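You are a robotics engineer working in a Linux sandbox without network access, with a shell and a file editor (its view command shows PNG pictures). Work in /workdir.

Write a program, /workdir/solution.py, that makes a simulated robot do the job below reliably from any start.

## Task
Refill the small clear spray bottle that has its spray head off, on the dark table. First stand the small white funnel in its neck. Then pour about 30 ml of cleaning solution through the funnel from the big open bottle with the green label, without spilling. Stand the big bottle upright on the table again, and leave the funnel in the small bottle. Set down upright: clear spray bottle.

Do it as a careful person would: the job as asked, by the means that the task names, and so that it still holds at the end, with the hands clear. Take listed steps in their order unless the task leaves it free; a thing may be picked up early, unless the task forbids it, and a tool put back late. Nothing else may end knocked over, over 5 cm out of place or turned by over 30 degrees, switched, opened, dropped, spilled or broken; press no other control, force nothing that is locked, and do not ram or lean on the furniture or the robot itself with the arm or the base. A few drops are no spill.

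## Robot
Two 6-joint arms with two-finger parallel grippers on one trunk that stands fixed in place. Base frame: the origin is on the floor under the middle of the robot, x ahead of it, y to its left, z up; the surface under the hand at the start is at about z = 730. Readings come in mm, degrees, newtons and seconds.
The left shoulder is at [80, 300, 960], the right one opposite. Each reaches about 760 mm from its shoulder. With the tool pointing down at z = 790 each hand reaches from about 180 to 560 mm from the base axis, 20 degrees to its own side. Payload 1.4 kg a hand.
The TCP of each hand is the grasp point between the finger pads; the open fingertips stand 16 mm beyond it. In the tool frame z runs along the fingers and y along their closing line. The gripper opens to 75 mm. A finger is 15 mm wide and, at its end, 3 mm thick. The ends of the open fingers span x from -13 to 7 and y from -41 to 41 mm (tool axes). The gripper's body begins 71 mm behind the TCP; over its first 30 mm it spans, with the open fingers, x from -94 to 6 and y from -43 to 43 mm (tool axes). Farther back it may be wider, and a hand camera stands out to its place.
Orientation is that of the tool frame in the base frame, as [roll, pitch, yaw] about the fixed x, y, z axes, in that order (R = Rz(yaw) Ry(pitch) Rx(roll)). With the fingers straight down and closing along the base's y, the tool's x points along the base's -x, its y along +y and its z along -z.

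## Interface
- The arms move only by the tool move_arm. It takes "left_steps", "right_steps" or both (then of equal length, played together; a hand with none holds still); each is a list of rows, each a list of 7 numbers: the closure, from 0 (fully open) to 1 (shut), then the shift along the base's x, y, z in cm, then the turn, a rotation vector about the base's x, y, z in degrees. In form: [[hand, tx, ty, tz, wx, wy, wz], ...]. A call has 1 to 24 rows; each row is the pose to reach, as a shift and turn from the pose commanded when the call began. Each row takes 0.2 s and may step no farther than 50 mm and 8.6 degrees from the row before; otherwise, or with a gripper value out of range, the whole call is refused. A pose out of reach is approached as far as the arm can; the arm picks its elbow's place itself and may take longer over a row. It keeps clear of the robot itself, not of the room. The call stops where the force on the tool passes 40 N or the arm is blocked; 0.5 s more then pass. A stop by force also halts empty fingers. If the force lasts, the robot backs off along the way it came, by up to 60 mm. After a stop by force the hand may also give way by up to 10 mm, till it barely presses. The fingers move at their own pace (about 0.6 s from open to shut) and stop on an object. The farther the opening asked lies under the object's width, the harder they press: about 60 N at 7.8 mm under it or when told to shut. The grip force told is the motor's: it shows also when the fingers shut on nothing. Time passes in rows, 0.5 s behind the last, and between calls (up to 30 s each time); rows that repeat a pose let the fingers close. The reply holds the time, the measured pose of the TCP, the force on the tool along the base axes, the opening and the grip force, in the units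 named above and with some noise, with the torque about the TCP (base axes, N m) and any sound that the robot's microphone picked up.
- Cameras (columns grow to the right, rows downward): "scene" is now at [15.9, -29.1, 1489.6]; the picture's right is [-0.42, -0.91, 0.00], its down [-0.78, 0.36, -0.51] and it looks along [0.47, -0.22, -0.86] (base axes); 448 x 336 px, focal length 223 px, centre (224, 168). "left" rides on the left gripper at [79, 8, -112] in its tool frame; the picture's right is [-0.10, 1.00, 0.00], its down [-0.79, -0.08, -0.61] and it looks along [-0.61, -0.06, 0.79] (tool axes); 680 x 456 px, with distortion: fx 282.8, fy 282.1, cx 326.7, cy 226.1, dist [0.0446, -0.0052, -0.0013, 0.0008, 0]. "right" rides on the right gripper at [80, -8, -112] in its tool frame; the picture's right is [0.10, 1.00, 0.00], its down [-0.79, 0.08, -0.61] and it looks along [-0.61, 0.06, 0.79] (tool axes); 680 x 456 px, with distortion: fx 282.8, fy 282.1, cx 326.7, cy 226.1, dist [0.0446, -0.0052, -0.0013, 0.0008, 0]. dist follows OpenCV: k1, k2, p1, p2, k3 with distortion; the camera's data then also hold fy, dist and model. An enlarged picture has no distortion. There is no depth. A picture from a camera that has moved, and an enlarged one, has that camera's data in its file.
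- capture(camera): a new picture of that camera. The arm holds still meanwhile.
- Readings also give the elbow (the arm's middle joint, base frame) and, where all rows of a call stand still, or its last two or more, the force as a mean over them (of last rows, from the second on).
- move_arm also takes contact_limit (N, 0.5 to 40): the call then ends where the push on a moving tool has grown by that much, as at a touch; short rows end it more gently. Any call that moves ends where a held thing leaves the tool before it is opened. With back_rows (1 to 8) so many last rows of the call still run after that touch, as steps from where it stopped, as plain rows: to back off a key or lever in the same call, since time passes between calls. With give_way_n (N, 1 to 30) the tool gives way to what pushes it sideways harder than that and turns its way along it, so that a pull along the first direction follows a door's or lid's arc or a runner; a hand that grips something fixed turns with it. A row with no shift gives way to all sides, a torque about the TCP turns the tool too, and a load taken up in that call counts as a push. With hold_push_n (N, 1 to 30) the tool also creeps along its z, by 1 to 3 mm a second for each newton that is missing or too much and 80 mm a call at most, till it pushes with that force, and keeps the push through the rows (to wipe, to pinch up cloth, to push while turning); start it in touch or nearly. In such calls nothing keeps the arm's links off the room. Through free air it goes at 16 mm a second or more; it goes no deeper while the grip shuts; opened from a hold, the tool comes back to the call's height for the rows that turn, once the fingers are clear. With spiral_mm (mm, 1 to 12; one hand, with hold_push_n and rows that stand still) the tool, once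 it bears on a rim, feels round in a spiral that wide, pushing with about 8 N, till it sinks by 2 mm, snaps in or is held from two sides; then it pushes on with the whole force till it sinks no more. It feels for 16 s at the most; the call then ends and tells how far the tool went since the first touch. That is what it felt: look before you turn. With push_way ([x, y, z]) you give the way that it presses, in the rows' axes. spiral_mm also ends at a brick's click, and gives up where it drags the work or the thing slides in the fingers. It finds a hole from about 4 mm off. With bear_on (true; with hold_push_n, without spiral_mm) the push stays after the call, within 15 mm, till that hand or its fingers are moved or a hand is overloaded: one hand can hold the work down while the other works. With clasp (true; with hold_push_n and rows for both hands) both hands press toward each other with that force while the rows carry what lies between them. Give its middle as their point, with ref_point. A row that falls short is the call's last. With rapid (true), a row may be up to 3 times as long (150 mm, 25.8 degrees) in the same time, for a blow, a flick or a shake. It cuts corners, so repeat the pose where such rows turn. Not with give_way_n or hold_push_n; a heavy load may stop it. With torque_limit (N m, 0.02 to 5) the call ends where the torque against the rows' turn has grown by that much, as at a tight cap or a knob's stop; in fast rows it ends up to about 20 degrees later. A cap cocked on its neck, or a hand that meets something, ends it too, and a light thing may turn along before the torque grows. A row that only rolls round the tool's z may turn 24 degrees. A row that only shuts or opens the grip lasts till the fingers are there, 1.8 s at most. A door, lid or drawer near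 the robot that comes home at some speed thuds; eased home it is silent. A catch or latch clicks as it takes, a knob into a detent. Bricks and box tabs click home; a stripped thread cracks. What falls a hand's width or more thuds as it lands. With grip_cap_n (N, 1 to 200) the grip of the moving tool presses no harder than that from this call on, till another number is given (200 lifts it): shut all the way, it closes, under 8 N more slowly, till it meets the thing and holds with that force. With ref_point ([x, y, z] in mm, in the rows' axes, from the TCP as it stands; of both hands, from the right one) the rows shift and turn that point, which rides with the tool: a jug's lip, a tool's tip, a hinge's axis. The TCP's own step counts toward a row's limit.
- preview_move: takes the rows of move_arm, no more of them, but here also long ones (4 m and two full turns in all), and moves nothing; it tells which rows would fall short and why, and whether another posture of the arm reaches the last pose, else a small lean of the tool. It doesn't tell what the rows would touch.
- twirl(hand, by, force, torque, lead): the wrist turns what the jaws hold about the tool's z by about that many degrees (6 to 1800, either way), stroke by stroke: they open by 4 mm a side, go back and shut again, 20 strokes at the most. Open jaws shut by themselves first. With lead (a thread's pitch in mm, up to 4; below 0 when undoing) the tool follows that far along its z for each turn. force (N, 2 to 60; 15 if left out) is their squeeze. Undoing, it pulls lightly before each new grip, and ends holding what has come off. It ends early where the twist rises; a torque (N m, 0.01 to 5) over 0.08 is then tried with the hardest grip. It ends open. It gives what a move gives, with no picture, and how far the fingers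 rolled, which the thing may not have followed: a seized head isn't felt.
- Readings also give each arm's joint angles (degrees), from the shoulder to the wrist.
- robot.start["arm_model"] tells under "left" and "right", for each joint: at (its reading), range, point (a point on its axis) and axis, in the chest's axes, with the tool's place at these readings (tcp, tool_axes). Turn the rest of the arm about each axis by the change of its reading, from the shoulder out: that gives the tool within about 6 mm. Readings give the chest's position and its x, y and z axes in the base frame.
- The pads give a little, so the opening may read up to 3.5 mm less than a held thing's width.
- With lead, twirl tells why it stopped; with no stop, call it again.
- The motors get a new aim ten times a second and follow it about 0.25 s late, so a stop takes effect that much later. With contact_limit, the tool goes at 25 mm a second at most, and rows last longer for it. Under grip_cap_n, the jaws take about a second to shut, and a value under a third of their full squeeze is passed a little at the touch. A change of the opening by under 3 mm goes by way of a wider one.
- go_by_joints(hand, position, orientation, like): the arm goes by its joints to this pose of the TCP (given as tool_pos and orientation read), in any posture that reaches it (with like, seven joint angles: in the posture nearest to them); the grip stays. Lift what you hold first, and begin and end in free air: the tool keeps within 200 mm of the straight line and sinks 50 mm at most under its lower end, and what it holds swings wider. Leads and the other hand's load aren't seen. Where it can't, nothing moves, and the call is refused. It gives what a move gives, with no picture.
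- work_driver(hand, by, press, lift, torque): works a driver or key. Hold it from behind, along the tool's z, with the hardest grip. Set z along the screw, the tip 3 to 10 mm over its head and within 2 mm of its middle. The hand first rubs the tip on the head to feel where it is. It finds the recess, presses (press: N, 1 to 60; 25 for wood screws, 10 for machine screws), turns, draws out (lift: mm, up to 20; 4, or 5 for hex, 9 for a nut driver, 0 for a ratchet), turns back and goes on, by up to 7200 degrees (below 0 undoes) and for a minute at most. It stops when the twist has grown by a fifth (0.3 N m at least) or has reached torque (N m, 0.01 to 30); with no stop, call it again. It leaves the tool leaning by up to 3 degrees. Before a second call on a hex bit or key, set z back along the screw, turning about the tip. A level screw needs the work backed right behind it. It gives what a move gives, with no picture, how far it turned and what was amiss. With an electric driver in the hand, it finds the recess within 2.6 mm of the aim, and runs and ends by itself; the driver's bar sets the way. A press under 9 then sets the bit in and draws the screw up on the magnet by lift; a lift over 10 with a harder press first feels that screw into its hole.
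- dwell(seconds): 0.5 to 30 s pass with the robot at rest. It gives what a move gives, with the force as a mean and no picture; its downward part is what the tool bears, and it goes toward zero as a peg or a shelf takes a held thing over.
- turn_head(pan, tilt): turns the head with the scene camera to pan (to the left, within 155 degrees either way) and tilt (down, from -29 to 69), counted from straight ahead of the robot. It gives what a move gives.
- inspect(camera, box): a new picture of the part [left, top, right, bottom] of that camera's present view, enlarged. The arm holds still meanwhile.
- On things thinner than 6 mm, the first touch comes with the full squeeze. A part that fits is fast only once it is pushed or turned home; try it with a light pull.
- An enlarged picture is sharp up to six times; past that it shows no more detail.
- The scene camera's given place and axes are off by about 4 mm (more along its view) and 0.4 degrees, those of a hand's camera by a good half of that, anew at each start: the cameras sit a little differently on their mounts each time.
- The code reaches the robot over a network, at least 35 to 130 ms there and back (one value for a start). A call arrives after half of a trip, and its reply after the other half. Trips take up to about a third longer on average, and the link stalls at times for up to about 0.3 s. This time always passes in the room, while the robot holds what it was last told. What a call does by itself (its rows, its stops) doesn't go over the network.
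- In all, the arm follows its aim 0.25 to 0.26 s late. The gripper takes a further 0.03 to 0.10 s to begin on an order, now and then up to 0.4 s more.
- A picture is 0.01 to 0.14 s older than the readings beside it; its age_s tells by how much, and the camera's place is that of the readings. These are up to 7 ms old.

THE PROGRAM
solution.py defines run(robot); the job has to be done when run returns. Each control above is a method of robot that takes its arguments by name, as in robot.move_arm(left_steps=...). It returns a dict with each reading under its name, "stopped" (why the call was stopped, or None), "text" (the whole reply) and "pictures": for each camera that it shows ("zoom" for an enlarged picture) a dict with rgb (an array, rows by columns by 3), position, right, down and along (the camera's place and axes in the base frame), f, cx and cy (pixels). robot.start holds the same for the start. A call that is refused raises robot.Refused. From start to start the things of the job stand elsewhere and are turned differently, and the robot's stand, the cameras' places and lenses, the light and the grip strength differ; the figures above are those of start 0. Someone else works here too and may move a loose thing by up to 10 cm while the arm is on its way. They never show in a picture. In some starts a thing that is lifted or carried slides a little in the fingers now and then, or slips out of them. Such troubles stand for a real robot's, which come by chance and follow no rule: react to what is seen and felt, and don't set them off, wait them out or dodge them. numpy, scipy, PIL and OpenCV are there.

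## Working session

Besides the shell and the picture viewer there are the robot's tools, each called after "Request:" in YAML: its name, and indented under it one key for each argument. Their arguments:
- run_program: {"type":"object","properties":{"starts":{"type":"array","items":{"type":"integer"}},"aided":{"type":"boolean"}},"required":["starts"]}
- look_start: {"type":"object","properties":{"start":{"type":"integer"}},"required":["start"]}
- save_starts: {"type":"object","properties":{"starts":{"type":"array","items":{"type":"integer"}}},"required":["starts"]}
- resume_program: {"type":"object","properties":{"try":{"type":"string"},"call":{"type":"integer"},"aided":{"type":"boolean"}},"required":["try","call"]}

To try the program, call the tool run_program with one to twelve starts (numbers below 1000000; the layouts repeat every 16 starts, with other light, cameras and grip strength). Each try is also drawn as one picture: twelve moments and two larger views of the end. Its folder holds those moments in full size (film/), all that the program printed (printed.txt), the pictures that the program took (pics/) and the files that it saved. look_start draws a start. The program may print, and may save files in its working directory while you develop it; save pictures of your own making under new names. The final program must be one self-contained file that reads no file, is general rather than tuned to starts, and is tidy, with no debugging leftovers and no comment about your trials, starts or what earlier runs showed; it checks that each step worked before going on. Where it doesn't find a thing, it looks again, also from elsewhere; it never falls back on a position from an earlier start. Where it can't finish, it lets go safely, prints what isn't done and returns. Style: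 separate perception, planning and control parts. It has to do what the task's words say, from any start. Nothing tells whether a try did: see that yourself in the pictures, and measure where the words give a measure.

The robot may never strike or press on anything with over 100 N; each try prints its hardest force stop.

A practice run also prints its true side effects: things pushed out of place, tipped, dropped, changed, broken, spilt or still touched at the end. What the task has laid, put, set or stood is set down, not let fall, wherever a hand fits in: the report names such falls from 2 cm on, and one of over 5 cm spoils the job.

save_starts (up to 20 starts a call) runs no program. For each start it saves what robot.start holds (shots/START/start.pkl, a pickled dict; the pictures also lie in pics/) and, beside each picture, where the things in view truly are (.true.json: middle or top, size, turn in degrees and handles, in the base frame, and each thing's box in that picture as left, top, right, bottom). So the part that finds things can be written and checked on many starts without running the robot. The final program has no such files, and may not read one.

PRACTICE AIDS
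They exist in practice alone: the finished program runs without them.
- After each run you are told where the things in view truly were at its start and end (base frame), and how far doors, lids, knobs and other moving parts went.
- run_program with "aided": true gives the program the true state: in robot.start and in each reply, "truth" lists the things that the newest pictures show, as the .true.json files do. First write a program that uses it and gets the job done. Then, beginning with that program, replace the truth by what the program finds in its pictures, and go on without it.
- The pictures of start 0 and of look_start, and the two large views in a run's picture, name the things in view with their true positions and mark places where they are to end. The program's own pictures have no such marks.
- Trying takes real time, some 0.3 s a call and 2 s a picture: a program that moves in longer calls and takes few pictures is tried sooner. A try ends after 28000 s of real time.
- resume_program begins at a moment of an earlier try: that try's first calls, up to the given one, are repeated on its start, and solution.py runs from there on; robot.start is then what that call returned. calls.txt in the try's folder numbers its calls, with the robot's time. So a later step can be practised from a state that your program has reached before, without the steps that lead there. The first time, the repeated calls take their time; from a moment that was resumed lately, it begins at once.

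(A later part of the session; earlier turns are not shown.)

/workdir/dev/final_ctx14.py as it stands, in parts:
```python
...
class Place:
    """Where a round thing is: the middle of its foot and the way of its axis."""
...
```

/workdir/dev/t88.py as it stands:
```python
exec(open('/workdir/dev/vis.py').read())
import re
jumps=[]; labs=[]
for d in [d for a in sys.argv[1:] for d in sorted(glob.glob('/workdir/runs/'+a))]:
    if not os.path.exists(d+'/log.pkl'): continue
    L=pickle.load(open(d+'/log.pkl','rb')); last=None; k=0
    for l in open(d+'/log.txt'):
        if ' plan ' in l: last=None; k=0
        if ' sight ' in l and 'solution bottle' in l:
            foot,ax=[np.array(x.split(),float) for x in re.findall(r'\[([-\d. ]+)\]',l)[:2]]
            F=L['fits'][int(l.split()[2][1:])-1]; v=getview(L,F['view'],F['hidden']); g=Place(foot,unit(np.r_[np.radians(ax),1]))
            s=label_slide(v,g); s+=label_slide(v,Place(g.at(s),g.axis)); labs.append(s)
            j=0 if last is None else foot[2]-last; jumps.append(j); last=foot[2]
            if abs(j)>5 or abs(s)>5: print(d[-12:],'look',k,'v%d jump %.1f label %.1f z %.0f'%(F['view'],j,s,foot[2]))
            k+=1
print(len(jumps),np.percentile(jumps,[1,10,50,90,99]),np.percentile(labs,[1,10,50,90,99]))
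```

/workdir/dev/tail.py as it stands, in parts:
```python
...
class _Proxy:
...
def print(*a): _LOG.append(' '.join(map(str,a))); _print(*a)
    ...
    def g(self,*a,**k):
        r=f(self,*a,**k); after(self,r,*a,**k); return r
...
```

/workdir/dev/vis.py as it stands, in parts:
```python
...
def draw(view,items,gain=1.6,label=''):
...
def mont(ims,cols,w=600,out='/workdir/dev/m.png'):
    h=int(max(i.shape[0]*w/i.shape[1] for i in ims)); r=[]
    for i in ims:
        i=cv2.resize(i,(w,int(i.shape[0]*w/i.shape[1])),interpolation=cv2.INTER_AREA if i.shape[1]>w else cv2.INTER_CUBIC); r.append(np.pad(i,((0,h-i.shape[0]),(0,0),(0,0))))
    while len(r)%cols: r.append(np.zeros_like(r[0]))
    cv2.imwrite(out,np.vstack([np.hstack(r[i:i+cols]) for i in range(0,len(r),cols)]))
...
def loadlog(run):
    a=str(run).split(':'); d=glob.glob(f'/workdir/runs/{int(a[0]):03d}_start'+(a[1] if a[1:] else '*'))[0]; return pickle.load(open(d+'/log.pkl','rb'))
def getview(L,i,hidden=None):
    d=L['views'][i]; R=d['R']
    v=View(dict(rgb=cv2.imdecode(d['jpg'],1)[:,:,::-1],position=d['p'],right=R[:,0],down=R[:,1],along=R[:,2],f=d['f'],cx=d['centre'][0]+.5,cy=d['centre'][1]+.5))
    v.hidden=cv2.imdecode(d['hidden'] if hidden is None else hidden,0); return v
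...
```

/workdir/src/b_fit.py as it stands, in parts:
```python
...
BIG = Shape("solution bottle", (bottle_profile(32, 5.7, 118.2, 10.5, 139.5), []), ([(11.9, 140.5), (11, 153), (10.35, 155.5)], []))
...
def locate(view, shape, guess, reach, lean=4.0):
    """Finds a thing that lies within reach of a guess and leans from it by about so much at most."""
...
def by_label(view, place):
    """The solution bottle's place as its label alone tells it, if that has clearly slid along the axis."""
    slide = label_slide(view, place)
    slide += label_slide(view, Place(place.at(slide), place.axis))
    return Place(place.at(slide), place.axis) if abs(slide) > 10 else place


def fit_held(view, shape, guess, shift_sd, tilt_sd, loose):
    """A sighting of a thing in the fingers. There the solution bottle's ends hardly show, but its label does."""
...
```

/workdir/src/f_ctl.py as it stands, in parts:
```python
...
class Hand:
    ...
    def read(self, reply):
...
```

```bash
cd /workdir; cat src/a_head.py src/c_survey.py
```

```text
"""Stand the funnel in the open spray bottle and pour 30 ml of solution through it.

Units are millimetres and degrees; places are in the robot's base frame.
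The file has four parts: perception, planning, control and the job itself.
"""
from contextlib import suppress
from dataclasses import dataclass, replace
from itertools import chain

import cv2
import numpy as np
from scipy import ndimage
from scipy.spatial import cKDTree
from scipy.spatial.transform import Rotation

TABLE_Z = 730.0
UP = np.array([0.0, 0.0, 1.0])


def unit(v):
    v = np.asarray(v, float)
    return v / np.maximum(np.linalg.norm(v, axis=-1, keepdims=True), 1e-9)


def turn(vector):
    """Rotation matrix of a rotation vector."""
    return Rotation.from_rotvec(np.asarray(vector, float), degrees=True).as_matrix()


def turn_vector(matrix):
    return Rotation.from_matrix(matrix).as_rotvec(degrees=True)


def turn_between(a, b):
    """Rotation vector of the shortest turn that takes direction a to direction b."""
    return unit(np.cross(a, b)) * angle_between(a, b)


def angle_between(a, b):
    return float(np.degrees(np.arctan2(np.linalg.norm(np.cross(a, b)), np.dot(a, b))))


def heading(yaw):
    return np.array([np.cos(np.radians(yaw)), np.sin(np.radians(yaw)), 0.0])


def yaw_of(v):
    return float(np.degrees(np.arctan2(v[1], v[0])))


def across(axis):
    """Two unit vectors square to an axis and to each other."""
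    first = unit(np.cross(axis, np.eye(3)[np.argmin(np.abs(axis))]))
    return first, np.cross(axis, first)


@dataclass
class Pose:
    """A rigid frame: its origin and its axes (columns)."""
    p: np.ndarray
    R: np.ndarray

    def out(self, local):
        return np.asarray(local, float) @ self.R.T + self.p

    def into(self, point):
        return (np.asarray(point, float) - self.p) @ self.R

    def shifted(self, shift):
        return Pose(self.p + shift, self.R)

    def turned(self, vector, about):
        R = turn(vector)
        return Pose(about + R @ (self.p - about), R @ self.R)

    def near(self, other, distance, angle):
        return np.linalg.norm(self.p - other.p) < distance and np.linalg.norm(turn_vector(self.R @ other.R.T)) < angle

    def toward(self, other, part):
        return Pose(self.p + part * (other.p - self.p), turn(part * turn_vector(other.R @ self.R.T)) @ self.R)


@dataclass
class Place:
    """Where a round thing is: the middle of its foot and the way of its axis."""
    foot: np.ndarray
    axis: np.ndarray

    def at(self, height):
        return self.foot + height * self.axis

    @property
    def upright(self):
        return self.axis[2] > 0.9

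    @property
    def upturned(self):
        return self.axis[2] < -0.7

    def out_of(self, frame):
        return Place(frame.out(self.foot), frame.R @ self.axis)

    def into(self, frame):
        return Place(frame.into(self.foot), self.axis @ frame.R)


def standing(xy):
    return Place(np.array([xy[0], xy[1], TABLE_Z]), UP)


def tool_axes(yaw, pitch):
    """Axes of a tool that heads along yaw and points down by pitch, its fingers level."""
    return turn([0, 0, yaw]) @ turn([0, pitch - 90, 0]) @ np.diag([-1.0, 1.0, -1.0])


PLACE_SD = np.array([5.0, 5.0, 2.0])  # how far a thing may seem off its spot for each degree of doubt


def closed_hull(points):
    hull = cv2.approxPolyDP(cv2.convexHull(np.asarray(points, np.float32)), 6.0, True)
    hull = cv2.convexHull(hull)[:, 0].astype(float)
    return np.vstack([hull, hull[:1]])


def table_outline(overview):
    """The closed border (x, y) of the dark table top as far as it shows."""
    bright = overview.tones(1.0)[..., 0]
    free = overview.hidden == 0
    dark_level, light_level = np.percentile(bright[free], [12, 92])
    dark = ndimage.binary_opening((bright < 0.62 * dark_level + 0.38 * light_level) & free, iterations=3)
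    labels, _ = ndimage.label(dark)
    rows, columns = np.nonzero(labels == 1 + np.argmax(np.bincount(labels[dark], minlength=2)[1:]))
    return closed_hull(overview.on_level(np.c_[columns, rows], TABLE_Z)[:, :2])


def scan_table(view, maps, shape, places, count):
    """The best few places for a thing within 20 mm of some places on the table."""
    steps = np.arange(-20, 20, 2.5)
    shifts = np.stack(np.meshgrid(steps, steps, [0.0]), -1).reshape(-1, 3)
    found = []
    for place in places:
        points, normals = shape.outline(view, place, 80)
        pixels = np.round(view.project(points + shifts[:, None])).astype(int)
        u, v = np.clip(pixels, 0, np.array(view.size) - 1).transpose(2, 0, 1)
        ways = np.argmax(normals @ EDGE_WAYS.T, 1)
        crosswise = sum(maps[(ways + aside) % len(EDGE_WAYS), v, u] for aside in (-5, 5))  # high in any busy pattern
        scores = np.mean(maps[ways, v, u] - 0.25 * crosswise, 1)
        found.append((scores.max(), Place(place.foot + shifts[np.argmax(scores)], place.axis)))
    best = []
    for _, place in sorted(found, key=lambda pair: -pair[0]):
        rivals = [other for other in best if np.linalg.norm(place.at(shape.height / 2) - other.at(shape.height / 2)) < 45]
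        if len(rivals) < 2 and all(np.linalg.norm(place.foot - other.foot) > 15 for other in rivals):
            best.append(place)
        if len(best) == count:
            break
    return best


def spots_near(view, marked, spots, height, reach, least):
    """Those of some spots near which, at a height over the table, more than a few marked pixels lie."""
    rows, columns = np.nonzero((marked & (view.hidden == 0))[::4, ::4])
    points = view.on_level(4 * np.c_[columns, rows], TABLE_Z + height)[:, :2]
    return [spot for spot in spots if np.sum(np.linalg.norm(points - spot, axis=1) < reach) > least]


def lying(xy, yaw):
    """The place of a funnel that lies on its side, its middle over xy and its mouth toward yaw."""
    axis = turn([0, 0, yaw]) @ turn([0, 69.5, 0]) @ UP
    return Place(np.array([xy[0], xy[1], TABLE_Z + 15.5]) - 30 * axis, axis)


def on_its_mouth(xy):
    return Place(np.array([xy[0], xy[1], TABLE_Z + FUNNEL.height]), -UP)


def at_rest(place):
    """The nearest place in which a thing can rest on the table."""
    if place.upturned:
        return on_its_mouth(place.at(FUNNEL.height))
    return standing(place.foot) if place.upright else lying(place.at(30), yaw_of(place.axis))


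def fallen_funnel(view, maps, spots, doubt):
    """The best sighting of a funnel on its side or on its mouth near some spots.

    The two may show the same outline, the first with the rim's ring in it, so the second has to fit clearly better.
    """
    bright = view.tones(1.5)[..., 0]
    spots = spots_near(view, bright > np.percentile(bright[view.hidden == 0], 15) + 0.7, spots, 20, 50, 8)
    places = scan_table(view, maps, FUNNEL, [lying(spot, yaw) for spot in spots for yaw in range(0, 360, 20)], 30)
    places += scan_table(view, maps, FUNNEL, map(on_its_mouth, spots), 4)
    return max((fit(view, FUNNEL, place, place, doubt * PLACE_SD, 8, 3.0) for place in places),
               key=lambda sighting: sighting.weight - 0.13 * sighting.place.upturned, default=None)


def with_one_funnel(view, trials):
    """Drops the trials that go against the better guess: the funnel stands in the spray bottle, or it doesn't."""
    cones = [fit_apart(view, sighting.place)[1] for shape, sighting in trials if shape is READY and sighting.match > 0.45]
    on_table = max((sighting.match for shape, sighting in trials if shape is FUNNEL), default=0)
    seated = any(cone.good and cone.match > max(on_table, 0.6) for cone in cones)
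    return [trial for trial in trials if trial[0] not in ((FUNNEL, SMALL) if seated else (READY,))]


def things_on_table(view, spots, shapes, doubt):
    """(shape, place) of what is near some spots. The best matches are taken first and hide what is behind them."""
    maps = edge_maps(view, 1.0, 3)
    spots = spots_near(view, maps.max(0) > 0.75, spots, 40, 55, 3)
    trials = with_one_funnel(view, [
        (shape, fit(view, shape, place, place, doubt * PLACE_SD, doubt, 2.0)) for shape in shapes
        for place in scan_table(view, maps, shape, map(standing, spots), 6 if shape is CAPPED else 3)])
    if max((sighting.match for shape, sighting in trials if shape is FUNNEL), default=1) < 0.8:
        fallen = fallen_funnel(view, maps, spots, doubt)
        trials += [(FUNNEL, fallen)] if fallen else []
    things, robot_hides = [], view.hidden
    for shape, first in sorted(trials, key=lambda trial: -trial[1].weight):
        foot, view.hidden = first.place.foot, robot_hides.copy()
        taken = any(np.linalg.norm(place.foot - foot) < 22 or other is shape is not CAPPED for other, place in things)
        if taken or first.match < 0.45 or (shape is BIG and not coloured(view, first.place)):
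            continue
        hide_nearer(view, things, first.place)
        sighting = judged(view, shape, fit(view, shape, first.place, first.place, doubt * PLACE_SD, doubt, 1.0))
        if sighting.seen > 0.3 and sighting.match > max(0.6, 1.1 - sighting.seen):
            things.append((shape, sighting.place))
    for shape, place in things:
        shape.hide(view, place, 2.0)
    return [(shape, at_rest(place)) for shape, place in things]


def litter(view, table):
    """Spots (x, y) where something light or coloured lies on the table."""
    tones = view.tones(1.5)[::3, ::3]
    plain = ndimage.median_filter(tones[::4, ::4], (13, 13, 1))
    odd = tones - cv2.resize(plain, tones.shape[1::-1])
    rows, columns = np.nonzero(((odd[..., 0] > 0.7) | (np.abs(odd[..., 1]) > 0.3)) & (view.hidden[::3, ::3] == 0))
    spots = view.on_level(3 * np.c_[columns, rows], TABLE_Z + 12)[:, :2]
    cells, counts = np.unique(np.round(spots[depth_inside(table, spots) > 12] / 14), axis=0, return_counts=True)
    return 14 * cells[counts > 3]


@dataclass
class Scene:
    """The table's border, what is on it as (shape, place), and spots of low litter."""
    table: np.ndarray
    things: list
    litter: np.ndarray

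    def place_of(self, shape):
        return next((place for other, place in self.things if other is shape), None)

    def without(self, *shapes):
        return Scene(self.table, [thing for thing in self.things if thing[0] not in shapes], self.litter)

    def including(self, shape, place):
        return Scene(self.table, self.without(shape).things + [(shape, place)], self.litter)

    def missing(self):
        needed = (FUNNEL, SMALL, BIG) if self.place_of(READY) is None else (BIG,)
        return {shape for shape in needed if self.place_of(shape) is None}

    def completed(self, other):
        """With the missing things that another scene has, in the stead of what they were taken for."""
        things, litter = self.things, self.litter
        for shape, place in other.things:
            wanted = shape in self.missing() or (shape is READY and self.missing() - {BIG})
            apart = [np.linalg.norm(known.at(30) - place.at(30)) > kind.radius + 15 for kind, known in things]
            if wanted and all(clear or kind is not BIG for clear, (kind, _) in zip(apart, things)):
                things = [thing for clear, thing in zip(apart, things) if clear] + [(shape, place)]
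                litter = litter[np.linalg.norm(litter - place.at(30)[:2], axis=1) > 60]
        return Scene(self.table, things, litter)


def read_scene(view, table, shapes, doubt=1.0):
    """What a large view shows on the table; doubt is by how many degrees the camera's pose may be off."""
    spots = np.stack(np.meshgrid(np.arange(130, 950, 40.0), np.arange(-900, 901, 40.0)), -1).reshape(-1, 2)
    things = things_on_table(view, spots[depth_inside(table, spots) > -60], (*shapes, CAPPED), doubt)
    return Scene(table, things, litter(view, table))


class Gauge:
    """Reads the level in the spray bottle: the far edge of what has turned yellow since a first view."""

    RADIUS, FLOOR, ML_PER_MM = 16.3, 3.5, 1.02  # of the bottle's inside
    FAINTEST = 0.028  # least change of the green-to-blue tint that counts as liquid

    def __init__(self, view, place, known_ml):
        known = self.FLOOR + known_ml / self.ML_PER_MM if known_ml else 0.0
        away = unit(np.cross(np.cross(place.axis, place.foot - view.frame.p), place.axis))
        spokes = turn(np.arange(-39, 40, 3)[:, None] * place.axis) @ away
        self.heights = np.arange(known - 6, 72, 0.25)
        self.beginnings = np.count_nonzero(self.heights <= 1.3 * known)
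        self.points = place.foot + self.RADIUS * spokes + self.heights[:, None, None] * place.axis
        self.first = self.yellow(view)

    def yellow(self, view):
        logs = np.log(sample(cv2.GaussianBlur(view.rgb, (0, 0), 1), view.project(self.points)) + 8)
        return logs[..., 1] - logs[..., 2]

    def stretch(self, excess):
        """The stretch of heights with the greatest sum that begins about the first view's level, as a slice."""
        sums = np.r_[0, np.cumsum(excess)]
        gains = np.triu(sums - sums[:self.beginnings, None])
        return slice(*np.unravel_index(np.argmax(gains), gains.shape))

    def level(self, view):
        """The level in mm, or 0 where no new liquid shows."""
        change = np.median(self.yellow(view) - self.first, axis=1)
        liquid = change[self.stretch(change - self.FAINTEST)]
        if np.sum(liquid - self.FAINTEST) < 8 * self.FAINTEST:
            return 0.0
        half = max(0.5 * np.median(liquid[-60:]), self.FAINTEST)
        return float(self.heights[self.stretch(change - half).stop - 1])

    def content(self, view):
        """What the bottle holds in ml, or 0 where no new liquid shows."""
        return max(self.ML_PER_MM * (self.level(view) - self.FLOOR), 0.0)
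```

```bash
cd /workdir; cat src/e_plan.py
```

```text
YAWS = np.arange(-180, 180, 15)
OTHER = {"left": "right", "right": "left"}


def park_posture(arm, pitch=60):
    """The hand high and drawn back, out of the head's view of the table."""
    pose = Pose(np.array([225.0, 295.0 if arm.side == "left" else -295.0, 1090.0]), tool_axes(0, 60))
    return arm.solve([pose.turned([0, pitch - 60, 0], pose.out([-44, 0, -165]))])[0][0]


def upright_frame(place, height=0.0):
    """A frame at a height on a thing, its z along the thing's axis."""
    rest = turn([0, 180 * place.upturned, 0])
    return Pose(place.at(height), turn(turn_between(rest @ UP, place.axis)) @ rest)


def opening_round(width):
    return min(1.15 * width + 15, FULL_OPENING)


def path_score(space, path, level_axis):
    """How good a path of joint angles is: roomy, short, and with a tool's level_axis well above level."""
    p, R = space.arm.chain(path)[:2]
    leeways, rises = space.arm.leeway(path), np.ones(1) if level_axis is None else (R @ level_axis)[:, 2]
    if leeways.min() < min(*leeways[[0, -1]], 12) - 2 or rises.min() < min(np.cos(np.radians(68)), rises[0] - 0.02):
        return -np.inf
    gaps, run = space.gap(path), np.r_[0, np.cumsum(np.linalg.norm(np.diff(p, axis=0), axis=1))]
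    wanted = np.minimum(np.minimum(gaps[0] + 0.15 * run, gaps[-1] + 0.15 * (run[-1] - run)), ROOMY + 10)
    return np.min(gaps - wanted) - 0.01 * run[-1] if gaps.min() > min(*gaps[[0, -1]] - 3, 10) else -np.inf


def route(space, start, goal, level_axis=None):
    """A clear path of joint angles to a goal posture, or None. Detours are tried only where the plain ways fail."""
    def by_way_of(postures, up, down):
        stations = [up[-1], *postures, down[-1]]
        return np.vstack([up, *map(joint_line, stations, stations[1:]), down[::-1]])

    arm = space.arm
    first, last = arm.poses([start, goal])
    lifts = [(straight(arm, [first, first.shifted(early * UP)], start), straight(arm, [last, last.shifted(late * UP)], goal))
             for early, late in ((0, 0), (60, 60), (0, 70), (70, 0), (130, 130))]
    lifts = [(up, down) for up, down in lifts if up is not None and down is not None]
    plain = [straight(arm, [first, last], start)] + [by_way_of(hub, *lift) for lift in lifts for hub in ([], [park_posture(arm)])]
    asides = (start + goal) / 2 + np.random.default_rng(0).uniform(-1, 1, (40, 6)) * (25, 30, 30, 35, 25, 30)
    for paths in (plain, (by_way_of([aside], *lift) for aside in asides for lift in lifts[:2])):
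        scored = [(path_score(space, path, level_axis), path) for path in paths if path is not None and np.abs(path[-1] - goal).max() < 1]
        score, path = max(scored, key=lambda pair: pair[0], default=(-np.inf, None))
        if score > -np.inf:
            return path
    return None


def way_out(space, pose):
    """A pose a little back or up from one among the things, where the hand has most room; or None."""
    ways = [UP] if space.held is not None else [-pose.R[:, 2], unit(UP - pose.R[:, 2]), UP]
    for distances in ((45, 65), (25, 35)):
        courses = [[pose.shifted(distance * way) for distance in distances] for way in ways]
        room = space.rate(courses)[0]
        if room.max() > -50:
            return courses[np.argmax(room)][-1]
    return None


def sight_gap(scene, eye, place, heights):
    """How clear the view of a thing is, in front of it and behind it, where the dark table should be."""
    targets = np.array([place.at(height) for height in heights])
    ends = eye + (targets - eye) * ((eye[2] - TABLE_Z) / np.maximum(eye[2] - targets[:, 2:], 10))
    front = gap_to_things(scene.things, np.linspace(eye, targets, 24)).min() - 20
    behind = min(gap_to_things(scene.things, np.linspace(targets, ends, 12)).min() - 20, depth_inside(scene.table, ends[:, :2]).min() - 20)
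    if len(scene.litter):
        behind = min(behind, 0.5 * (cKDTree(scene.litter).query(np.linspace(targets, ends, 12)[6:, :, :2])[0].min() - 28))
    return min(front, 0) + 0.25 * np.clip(behind, -30, 0)


def backed(pose, back, rise):
    """A tool's pose, drawn back along the fingers and raised."""
    return pose.shifted(rise * UP - back * pose.R[:, 2])


def tool_yaw(pose):
    return yaw_of(pose.R[:, 1]) - 90


@dataclass
class Grip:
    """How a hand takes a thing: its heading and pitch as if the thing stood, the height on the thing and the place on the pads."""
    yaw: float
    pitch: float
    height: float
    pad: tuple

    def pose(self, place, back=0.0, rise=0.0):
        """The tool's pose on the thing, or backed off from it."""
        frame = upright_frame(place, self.height)
        R = frame.R @ tool_axes(self.yaw, self.pitch)
        return backed(Pose(frame.p - R @ self.pad, R), back, rise)

    def held(self):
        return standing((0, 0)).into(self.pose(standing((0, 0))))


def held_axes(held):
    """The axes of a held thing in the tool's frame: ahead, along the fingers' closing line, and its own."""
    ahead = unit(np.cross([0, 1, 0], held.axis))
    return np.c_[ahead, np.cross(held.axis, ahead), held.axis]


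def carrying_pose(held, place, yaw):
    """The pose of a tool that heads along yaw and has a held thing at a place."""
    R = upright_frame(place).R @ turn(yaw * UP) @ held_axes(held).T
    return Pose(place.foot - R @ held.foot, R)


@dataclass
class Choice:
    """A rated way to do a step, with the postures of its course."""
    score: float
    how: object
    postures: np.ndarray

    @property
    def posture(self):
        return self.postures[0]


def ranked(space, options, courses, liking):
    """The options whose courses leave room enough, the best first."""
    choices = [Choice(min(gap, ROOMY) + liking(option) - 8 * space.failures(course), option, postures)
               for option, course, gap, postures in zip(options, courses, *space.rate(courses)) if gap > space.least_gap]
    return sorted(choices, key=lambda choice: -choice.score)


def pair_score(first, second):
    return min(first.score, second.score) + 0.2 * (first.score + second.score)


def swing(arm, place, yaw):
    """By how much a heading differs from the way that the arm points to a place."""
    return abs((yaw - yaw_of(place.foot - arm.base) + 180) % 360 - 180)


def looking_pose(eye, target, yaw, dip, distance, over):
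    """The tool's pose whose camera looks at a target along yaw and dip, with the fingers steeper by over."""
    R = tool_axes(yaw, dip + over)
    return Pose(target - distance * tool_axes(yaw, dip)[:, 2] - R @ eye, R)


def plan_vantage(spaces, eyes, spot):
    """(side, choice) for a free hand to look down on a spot of the table, best not from the head's side; or None."""
    views = [(yaw, dip) for yaw in YAWS for dip in (55, 65, 78)]
    plans = [(side, choice) for side, space in spaces.items() if space.held is None
             for choice in ranked(space, views, [[looking_pose(eyes[side], spot, *view, 400, 27)] for view in views],
                                  lambda view: 0.1 * min(angle_between(heading(view[0]), spot * [1, 1, 0]), 70) - 0.1 * view[1])]
    return max(plans, key=lambda plan: plan[1].score, default=None)


# ---- The funnel ----

FUNNEL_APPROACH = ((80.0, 40.0), (30.0, 27.0), (10.0, 13.0), (0.0, 0.0))  # back along the fingers, and up
SEATING_PITCHES = (70, 62, 80, 55, 48, 40)  # with steeper ones the funnel would hide the neck from the hand's camera
LEAST_SCORE = 5.0  # of a pick with which the funnel goes straight to the spray bottle
TIPPING = 80.0  # a funnel that is tipped so far from its mouth has its middle as high as before


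def rim_grips(funnel, pitches):
    """Grips on two opposite points of the rim."""
    if funnel.upright:
        return [Grip(yaw, pitch, 57.0 if pitch < 90 else 61.0, (-4, 0, 0)) for pitch in pitches for yaw in YAWS]
    return [] if funnel.upturned else side_grips(funnel, pitches, 57.0, (-4, 0, 5))


def spout_grips(funnel):
    """Grips that take little room, but serve only to move the funnel."""
    if funnel.upturned:
        return [Grip(yaw, pitch - 180, 11.0, (-1, 0, 8)) for pitch in (36, 45, 54, 126, 134) for yaw in YAWS]
    return [] if funnel.upright else side_grips(funnel, range(-30, 210, 10), 15.0, (-1, 0, 10))


def side_grips(funnel, pitches, height, pad):
    """Grips from above on a funnel that lies on its side."""
    return [Grip(yaw_of(funnel.axis) + roll, pitch, height, pad)
            for pitch in pitches for roll in np.arange(-21, 22, 7) + (0 if pitch < 90 else 180)]


def plan_funnel_pick(space, eye, grips):
    """Rates some grips that are all equally wide."""
    if not grips:
        return []
    scene, funnel = space.scene.without(FUNNEL), space.scene.place_of(FUNNEL)
    courses = [[grip.pose(funnel, *step) for step in FUNNEL_APPROACH] for grip in grips]
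    hand = hand_balls(opening_round(FUNNEL.width(grips[0].height)))
    return ranked(replace(space, scene=scene, hand=hand), grips, courses, lambda grip: (
        sight_gap(scene, grip.pose(funnel).out(eye), funnel, (10, 57))
        - 0.04 * swing(space.arm, funnel, tool_yaw(grip.pose(funnel)))))


def plan_funnel_seating(space, eye, held):
    """Headings from which a held funnel goes into the neck while the hand's camera sees its spout.

    Each course begins so far back that the camera sees the spray bottle down to its foot.
    """
    forward, _, upward = held_axes(held)[2]
    if forward < 0.05 or upward > -0.4:
        return []
    scene, small = space.scene.without(FUNNEL, SMALL), space.scene.place_of(SMALL)
    stations = ((SMALL.height + 33, max(SMALL.radius + (eye[0] - 6 - 190 * forward) / upward, 0)), (SMALL.height + 33, 0), (SEAT, 0))
    courses = {yaw: [carrying_pose(held, Place(small.at(height) - back * heading(yaw), small.axis), yaw)
                     for height, back in stations] for yaw in YAWS}
    return ranked(replace(space, scene=scene), YAWS, list(courses.values()), lambda yaw: (
        min(sight_gap(scene, pose.out(eye), small, (10, 50, 94)) for pose in courses[yaw][:2]) - 0.04 * swing(space.arm, small, yaw)))


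def plan_seating(spaces, eyes):
    """(side, pick, seating) to bring the funnel straight to the spray bottle, or None."""
    plans = [(side, replace(pick, score=pick.score - 0.25 * abs(pitch - 68)), seating)
             for side, space in spaces.items() for pitch in SEATING_PITCHES
             for pick in plan_funnel_pick(space, eyes[side], rim_grips(space.scene.place_of(FUNNEL), [pitch]))[:1]
             for seating in plan_funnel_seating(space, eyes[side], pick.how.held())[:1] if pick.score > LEAST_SCORE]
    return max(plans, key=lambda plan: pair_score(*plan[1:]), default=None)


def moved(place, shift, rotation):
    """A thing's place after a turn about its middle, and a shift."""
    axis = turn(rotation) @ place.axis
    return Place(place.at(30) + shift - 30 * axis, axis)


def funnel_turns(funnel, pose):
    """Turns with which a funnel, gripped in a pose, may be put down. One on its mouth is tipped past its balance."""
    if funnel.upright:
        return [np.zeros(3)]
    tips = (-TIPPING, TIPPING) if funnel.upturned else (0,)
    return [turn_vector(turn(yaw * UP) @ turn(tip * pose.R[:, 1])) for tip in tips for yaw in YAWS[::2]]


def plan_funnel_shift(spaces, eyes):
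    """(side, pick, move) to put a funnel that is hard to get at in a better place first, or None.

    A move's way is a shift and a turn; its posture is that above the new place.
    """
    funnel, scene = spaces["left"].scene.place_of(FUNNEL), spaces["left"].scene.without(FUNNEL)
    picks = [(side, pick) for grips in (rim_grips(funnel, range(-30, 210, 10)), spout_grips(funnel))
             for side, space in spaces.items() for pick in plan_funnel_pick(space, eyes[side], grips)[:3]]
    middle = funnel.at(30) * [1, 1, 0]
    spots = [np.array([x, y, 0.0]) for x in range(270, 500, 55) for y in range(-275, 300, 55)]
    spots = [spot for spot in spots if depth_inside(scene.table, spot[:2]) > 90 and is_free(scene, spot, 75)]
    spots = sorted(spots, key=lambda spot: np.linalg.norm(spot - middle) + np.linalg.norm(spot[:2] - scene.place_of(SMALL).foot[:2]) / 3)
    for side, pick in sorted(picks, key=lambda pair: -pair[1].score):
        pose = pick.how.pose(funnel)
        turned = [(rotation, pose.turned(rotation, funnel.at(30))) for rotation in funnel_turns(funnel, pose)]
        moves = [(spot - middle, rotation) for spot in spots[:24] for rotation, _ in turned]
        courses = [[end.shifted(spot - middle + rise * UP) for rise in (60, 5)] for spot in spots[:24] for _, end in turned]
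        space = replace(spaces[side], scene=scene, held=thing_balls(FUNNEL, pick.how.held()))
        plans = []
        for move in ranked(space, moves, courses, lambda move: -np.linalg.norm(move, axis=1) @ (0.03, 0.02))[:60]:
            then = scene.including(FUNNEL, at_rest(moved(funnel, *move.how)))
            seating = plan_seating({name: replace(other, scene=then) for name, other in spaces.items()}, eyes)
            plans += [(move.score + pair_score(*seating[1:]), move)] if seating else []
            if len(plans) > 3:
                break
        if plans:
            return side, pick, max(plans, key=lambda plan: plan[0])[1]
    return None


def is_free(scene, spot, radius):
    """Whether the table is bare within a radius of a spot."""
    point = np.array([[spot[0], spot[1], TABLE_Z]])
    return gap_to_things(scene.things, point)[0] > radius and np.all(np.linalg.norm(scene.litter - spot[:2], axis=1) > radius - 15)


# ---- The big bottle ----

BIG_HOLDS = ((25, 78), (33, 74), (18, 88), (25, 100), (33, 100), (25, 110), (17, 108), (10, 110))  # pitch and height
BIG_APPROACH = ((60.0, 55.0), (55.0, 20.0), (22.0, 8.0), (0.0, 0.0))
BIG_LIFT = ((25.0, 0.0), (70.0, 3.0), (130.0, 12.0))  # rise and lean
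LIP_RADIUS = 10.4


def big_scout(grip, place):
    """A pose above the bottle's height from which the hand's camera sees all of it."""
    return Pose(place.at(175) - 150 * heading(grip.yaw), tool_axes(grip.yaw, 46))


def lifting(pose, foot):
    """Poses that raise the bottle's foot straight up past its neighbours. It leans toward the hand to stay within reach."""
    return [pose.turned(-lean * pose.R[:, 1], foot).shifted(rise * UP) for rise, lean in BIG_LIFT]


def plan_big_pick(space):
    scene, big = space.scene.without(BIG), space.scene.place_of(BIG)
    grips = [Grip(yaw, pitch, height, (-3, 0, 0)) for pitch, height in BIG_HOLDS for yaw in np.arange(-180, 180, 5)]
    grips = [grip for grip in grips if swing(space.arm, big, grip.yaw) < 90]
    courses = [[big_scout(grip, big)] + [grip.pose(big, *step) for step in BIG_APPROACH] + lifting(grip.pose(big), big.foot)
               for grip in grips]
    return ranked(replace(space, scene=scene), grips, courses, lambda grip: (
        -0.3 * abs(grip.pitch - 27) - 0.3 * max(grip.height - 80, 0) - 0.05 * swing(space.arm, big, grip.yaw)))


def plan_standing(space, held, place, yaw):
    """Moves (shift, turn) from the bottle's old place and the hand's old heading with which it can be stood down.

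    The bottle may have turned in the fingers, so the old place may be out of reach.
    """
    inset = min(depth_inside(space.scene.table, place.foot[:2]) - 1, 60)
    shifts = [np.zeros(3)] + [distance * heading(way) for distance in (12, 25, 40, 70, 110, 160) for way in YAWS[::2]]
    moves = [(shift, by * UP) for shift in shifts for by in (0, -12, 12, -24, 24)
             if depth_inside(space.scene.table, (place.foot + shift)[:2]) > inset]
    poses = [carrying_pose(held, Place(place.foot + shift, UP), yaw + rotation[2]) for shift, rotation in moves]
    courses = [lifting(pose, pose.out(held.foot))[::-1] + [pose] for pose in poses]
    return ranked(replace(space, hand=hand_balls(FULL_OPENING), least_gap=space.least_gap - 4), moves, courses,
                  lambda move: -np.linalg.norm(move, axis=1) @ (0.8, 0.5))


@dataclass
class Pour:
    """The way that the bottle tips, and by how much that differs from the heading of the hand on it."""
    yaw: float
    skew: float

    TILTS = (55, 65, 74, 80, 88)
    HEIGHTS = (80, 57, 44, 37, 31)  # of the lip over the funnel's rim
    BEYOND = (-20, -5, 5, 6.5, 6)  # of the lip past the funnel's middle, as the first thin stream curls back under the lip

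    def pose(self, held, rim, tilt, shift=(0, 0, 0)):
        """The tool's pose for a tilt; rim is the funnel's upright frame, shift is (onward, left, up)."""
        in_tool = held_axes(held) @ turn(self.skew * UP)
        way = rim.R @ turn(self.yaw * UP)
        R = way @ turn([0, tilt, 0]) @ in_tool.T
        lip = np.array([np.interp(tilt, self.TILTS, self.BEYOND), 0, np.interp(tilt, self.TILTS, self.HEIGHTS)])
        return Pose(rim.p + way @ (lip + shift) - R @ (held.at(BIG.height) + LIP_RADIUS * in_tool[:, 0]), R)

    def peek(self, held, rim):
        """A pose near the pour from which the hand's camera sees past the bottle to the funnel."""
        return self.pose(held, rim, 60, (32, 1.3 * self.skew - 112 * np.sign(self.skew), 20))

    def entry(self, held, rim):
        """The poses from the peek on to a tilt at which nothing runs out yet."""
        return [self.pose(held, rim, 64, (0, 0, 25)), self.pose(held, rim, 70)]

    def course(self, held, rim):
        return [self.peek(held, rim)] + self.entry(held, rim) + [self.pose(held, rim, tilt) for tilt in (78, 87)]


def plan_pours(space, eye, held):
    ready = space.scene.place_of(READY)
    rim = upright_frame(ready, READY.height)
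    pours = [Pour(yaw, skew) for skew in (-45, -37, -28, -15, 15, 28, 37, 45) for yaw in YAWS]
    return ranked(space, pours, [pour.course(held, rim) for pour in pours], lambda pour: (
        0.5 * sight_gap(space.scene.without(READY), pour.peek(held, rim).out(eye), ready, (10, 60)) - 0.1 * abs(abs(pour.skew) - 30)))


def plan_lookout(space, eye, load):
    """Poses from which the free hand's camera sees the liquid rise; load holds the big bottle's balls."""
    scene, ready = space.scene, space.scene.place_of(READY)
    middle = ready.at(40)
    views = [(yaw, dip, distance, over) for yaw in YAWS for dip in (20, 28, 36) for distance in (270, 340, 420, 520) for over in (20, 32)]
    eyes = np.array([middle - distance * tool_axes(yaw, dip)[:, 2] for yaw, dip, distance, _ in views])
    lines = np.linspace(eyes[:, None], [ready.at(height) for height in (5, 40, 75)], 24)
    free = gap_to_balls(np.vstack([load, space.other_arm]), lines).min((0, 2)) - 22
    near = np.linalg.norm(eyes - space.arm.base, axis=1) < 720
    options = [(looking_pose(eye, middle, yaw, dip, distance, over), 0.5 * min(gap, 12) - 0.02 * distance - 0.4 * dip - 0.1 * over)
               for (yaw, dip, distance, over), gap, in_reach in zip(views, free, near) if in_reach and gap > 0]
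    space = replace(space, hand=space.hand + [0, 0, 0, 10])
    choices = ranked(space, options, [[option[0]] for option in options],
                     lambda option: option[1] + 15 + sight_gap(scene.without(READY), option[0].out(eye), ready, (10, 50)))
    return [choice for choice in choices if space.gap(choice.posture[None])[0] > 18]


def carrying(space, held):
    return replace(space, scene=space.scene.without(BIG), hand=hand_balls(2 * BIG.radius), held=thing_balls(BIG, held), target=READY)


def plan_filling(spaces, eyes):
    """(side, pick, pour, the other hand's lookout) with a clear way between them, or None."""
    plans = []
    for side, space in spaces.items():
        picks = {(pick.how.pitch, pick.how.height): pick for pick in plan_big_pick(space)[::-1]}
        for pick in picks.values():
            held = pick.how.held()
            plans += [(side, pick, pour) for pour in plan_pours(carrying(space, held), eyes[side], held)[:4]]
    for side, pick, pour in sorted(plans, key=lambda plan: -pair_score(*plan[1:]))[:10]:
        space, held, watcher = spaces[side], pick.how.held(), spaces[OTHER[side]]
        load = np.vstack([thing_balls(BIG, held.out_of(pose)) for pose in space.arm.poses(pour.postures[2:])])
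        taking, pouring = (space.arm.body(choice.postures, space.hand) for choice in (pick, pour))
        lookouts = plan_lookout(replace(watcher, other_arm=np.vstack([pouring, load])), eyes[OTHER[side]], load)
        lookouts = [lookout for lookout in lookouts if replace(watcher, other_arm=taking).gap(lookout.postures)[0] > 18]
        for lookout in lookouts[:9:2]:
            watched = replace(space, other_arm=watcher.arm.body(lookout.posture, watcher.hand))
            if route(watched, park_posture(space.arm), pick.posture) is not None and route(
                    replace(carrying(watched, held), target=None), pick.postures[-1], pour.posture, held.axis) is not None:
                return side, pick, pour, lookout
    return None
```

```bash
cd /workdir; ls runs | sed 's/_start.*//' | uniq -c | tail -15; timeout 560 python3 dev/t88.py '049_*' '054_*' '052_*' '053_*'
```

```text
     10 040
     12 041
     12 042
      2 043
     12 044
      1 045
      1 046
      1 047
      1 048
     12 049
     12 050
     12 051
      1 052
      1 053
      8 054
054_start210 look 6 v67 jump 14.9 label -15.0 z 735
054_start210 look 7 v68 jump 1.2 label -15.0 z 737
054_start210 look 8 v69 jump 3.4 label -15.5 z 740
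054_start212 look 6 v71 jump 13.3 label -15.0 z 747
054_start212 look 7 v72 jump 0.7 label -14.5 z 748
054_start215 look 6 v85 jump 14.4 label -14.5 z 757
054_start215 look 7 v86 jump 1.2 label -15.5 z 758
054_start215 look 6 v106 jump 13.0 label -15.0 z 755
054_start215 look 7 v107 jump -1.3 label -12.5 z 754
295 [-1.71 -0.7   0.    1.5  13.02] [-15.   -0.5   0.5   1.5   2. ]
```

```bash
cd /workdir; cat > dev/t89.py <<'E'
exec(open('/workdir/dev/vis.py').read())
import re
ims=[]
for run,vs in (('54:210',(66,67,68)),('54:212',(70,71,72)),('54:215',(84,85,86)),('54:215',(105,106,107))):
    L=loadlog(run)
    for vi in vs:
        Fs=[F for F in L['fits'] if F['view']==vi and F['shape']==BIG.name]
        v=getview(L,vi,Fs[0]['hidden']); g=Place(*Fs[0]['prior'])
        s=locate(v,BIG,g,10)
        print(run,vi,'guess',g.foot,'->',s.place.foot,np.degrees(s.place.axis[:2]),'seen %.2f m %.2f'%(s.seen,s.match),[(F['foot'][2].round(1),round(F['match'],2)) for F in Fs])
        l=by_label(v,s.place)
        h=fit_held(v,BIG,l,5,4,2.0)
        print('      label',l.foot,' held',h.place.foot,np.degrees(h.place.axis[:2]),'%.2f'%h.match)
        ims.append(draw(v,[(BIG,s.place,(0,0,255)),(BIG,h.place,(0,255,0))],1.3,'%s v%d'%(run,vi)))
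mont(ims,3,600)
E
python3 dev/t89.py
```

```text
54:210 66 guess [ 772.03 -281.99  720.5 ] -> [ 770.11 -281.14  720.5 ] [3.32 3.55] seen 0.53 m 0.70 [(np.float64(720.4), 0.7), (np.float64(720.5), 0.75), (np.float64(720.5), 0.75)]
      label [ 770.11 -281.14  720.5 ]  held [ 770.12 -281.07  721.52] [3.36 3.54] 0.70
54:210 67 guess [ 770.06 -281.13  720.52] -> [ 769.81 -279.56  734.77] [6.02 3.17] seen 0.66 m 0.73 [(np.float64(734.9), 0.74), (np.float64(735.4), 0.8), (np.float64(720.5), 0.75)]
      label [ 768.24 -280.39  719.87]  held [ 770.46 -280.42  720.38] [3.1  3.52] 0.75
54:210 68 guess [ 769.97 -279.65  735.43] -> [ 770.49 -278.82  736.64] [4.77 3.25] seen 0.64 m 0.82 [(np.float64(734.5), 0.72), (np.float64(734.5), 0.72), (np.float64(734.5), 0.72), (np.float64(734.5), 0.72), (np.float64(736.6), 0.77)]
      label [ 769.24 -279.67  721.71]  held [ 771.18 -279.56  721.24] [3.36 3.24] 0.70
54:212 70 guess [ 771.33 -272.99  732.31] -> [ 771.32 -273.13  733.56] [ 0.44 -0.24] seen 0.71 m 0.81 [(np.float64(733.5), 0.79), (np.float64(733.5), 0.78), (np.float64(733.5), 0.78)]
      label [ 771.32 -273.13  733.56]  held [ 770.06 -273.23  734.6 ] [ 2.03 -0.18] 0.70
54:212 71 guess [ 771.17 -273.07  733.47] -> [ 771.12 -275.84  732.48] [-0.24 -0.31] seen 0.54 m 0.73 [(np.float64(746.9), 0.71), (np.float64(746.8), 0.76), (np.float64(732.7), 0.66)]
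      label [ 771.12 -275.84  732.48]  held [ 771.16 -275.79  732.54] [-0.39 -0.4 ] 0.68
54:212 72 guess [ 768.91 -276.16  746.78] -> [ 769.81 -276.53  747.6 ] [ 1.37 -0.05] seen 0.66 m 0.74 [(np.float64(747.5), 0.76), (np.float64(747.5), 0.75), (np.float64(747.5), 0.74)]
      label [ 769.46 -276.52  733.1 ]  held [ 771.28 -276.39  732.59] [-0.21 -0.21] 0.70
54:215 84 guess [ 679.92 -222.1   740.9 ] -> [ 679.24 -221.82  742.19] [-1.79  0.68] seen 0.64 m 0.86 [(np.float64(742.2), 0.86), (np.float64(742.2), 0.86), (np.float64(742.2), 0.86)]
      label [ 679.24 -221.82  742.19]  held [ 677.6  -222.37  742.98] [-0.62  1.1 ] 0.82
54:215 85 guess [ 679.25 -221.83  742.19] -> [ 679.31 -222.54  742.32] [-1.46  0.93] seen 0.55 m 0.83 [(np.float64(756.6), 0.84), (np.float64(756.6), 0.87), (np.float64(742.4), 0.84)]
      label [ 679.31 -222.54  742.32]  held [ 678.7  -222.71  742.13] [-1.02  1.06] 0.81
54:215 86 guess [ 677.72 -222.87  756.6 ] -> [ 678.38 -222.98  757.74] [-0.26  1.55] seen 0.58 m 0.80 [(np.float64(756.3), 0.66), (np.float64(756.3), 0.66), (np.float64(756.8), 0.72), (np.float64(757.8), 0.82)]
      label [ 678.45 -223.4   742.25]  held [ 681.19 -222.28  741.4 ] [-1.25  1.01] 0.73
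54:215 105 guess [ 671.64 -222.38  740.3 ] -> [ 671.82 -225.5   741.75] [-1.83  0.88] seen 0.66 m 0.87 [(np.float64(741.8), 0.89), (np.float64(741.8), 0.89), (np.float64(741.8), 0.89)]
      label [ 671.82 -225.5   741.75]  held [ 670.95 -225.92  742.75] [-1.21  1.21] 0.83
54:215 106 guess [ 671.84 -225.49  741.76] -> [ 669.58 -226.61  754.78] [-0.65  1.73] seen 0.55 m 0.85 [(np.float64(754.8), 0.85), (np.float64(754.8), 0.85), (np.float64(740.4), 0.84)]
      label [ 669.75 -227.06  739.79]  held [ 671.72 -226.04  740.72] [-3.03  0.64] 0.88
54:215 107 guess [ 669.64 -226.58  754.78] -> [ 669.47 -223.57  753.54] [0.32 2.07] seen 0.70 m 0.77 [(np.float64(753.5), 0.75), (np.float64(753.5), 0.77), (np.float64(753.5), 0.77)]
      label [ 669.4  -224.02  741.05]  held [ 672.03 -222.72  740.91] [-1.28  1.22] 0.63
```

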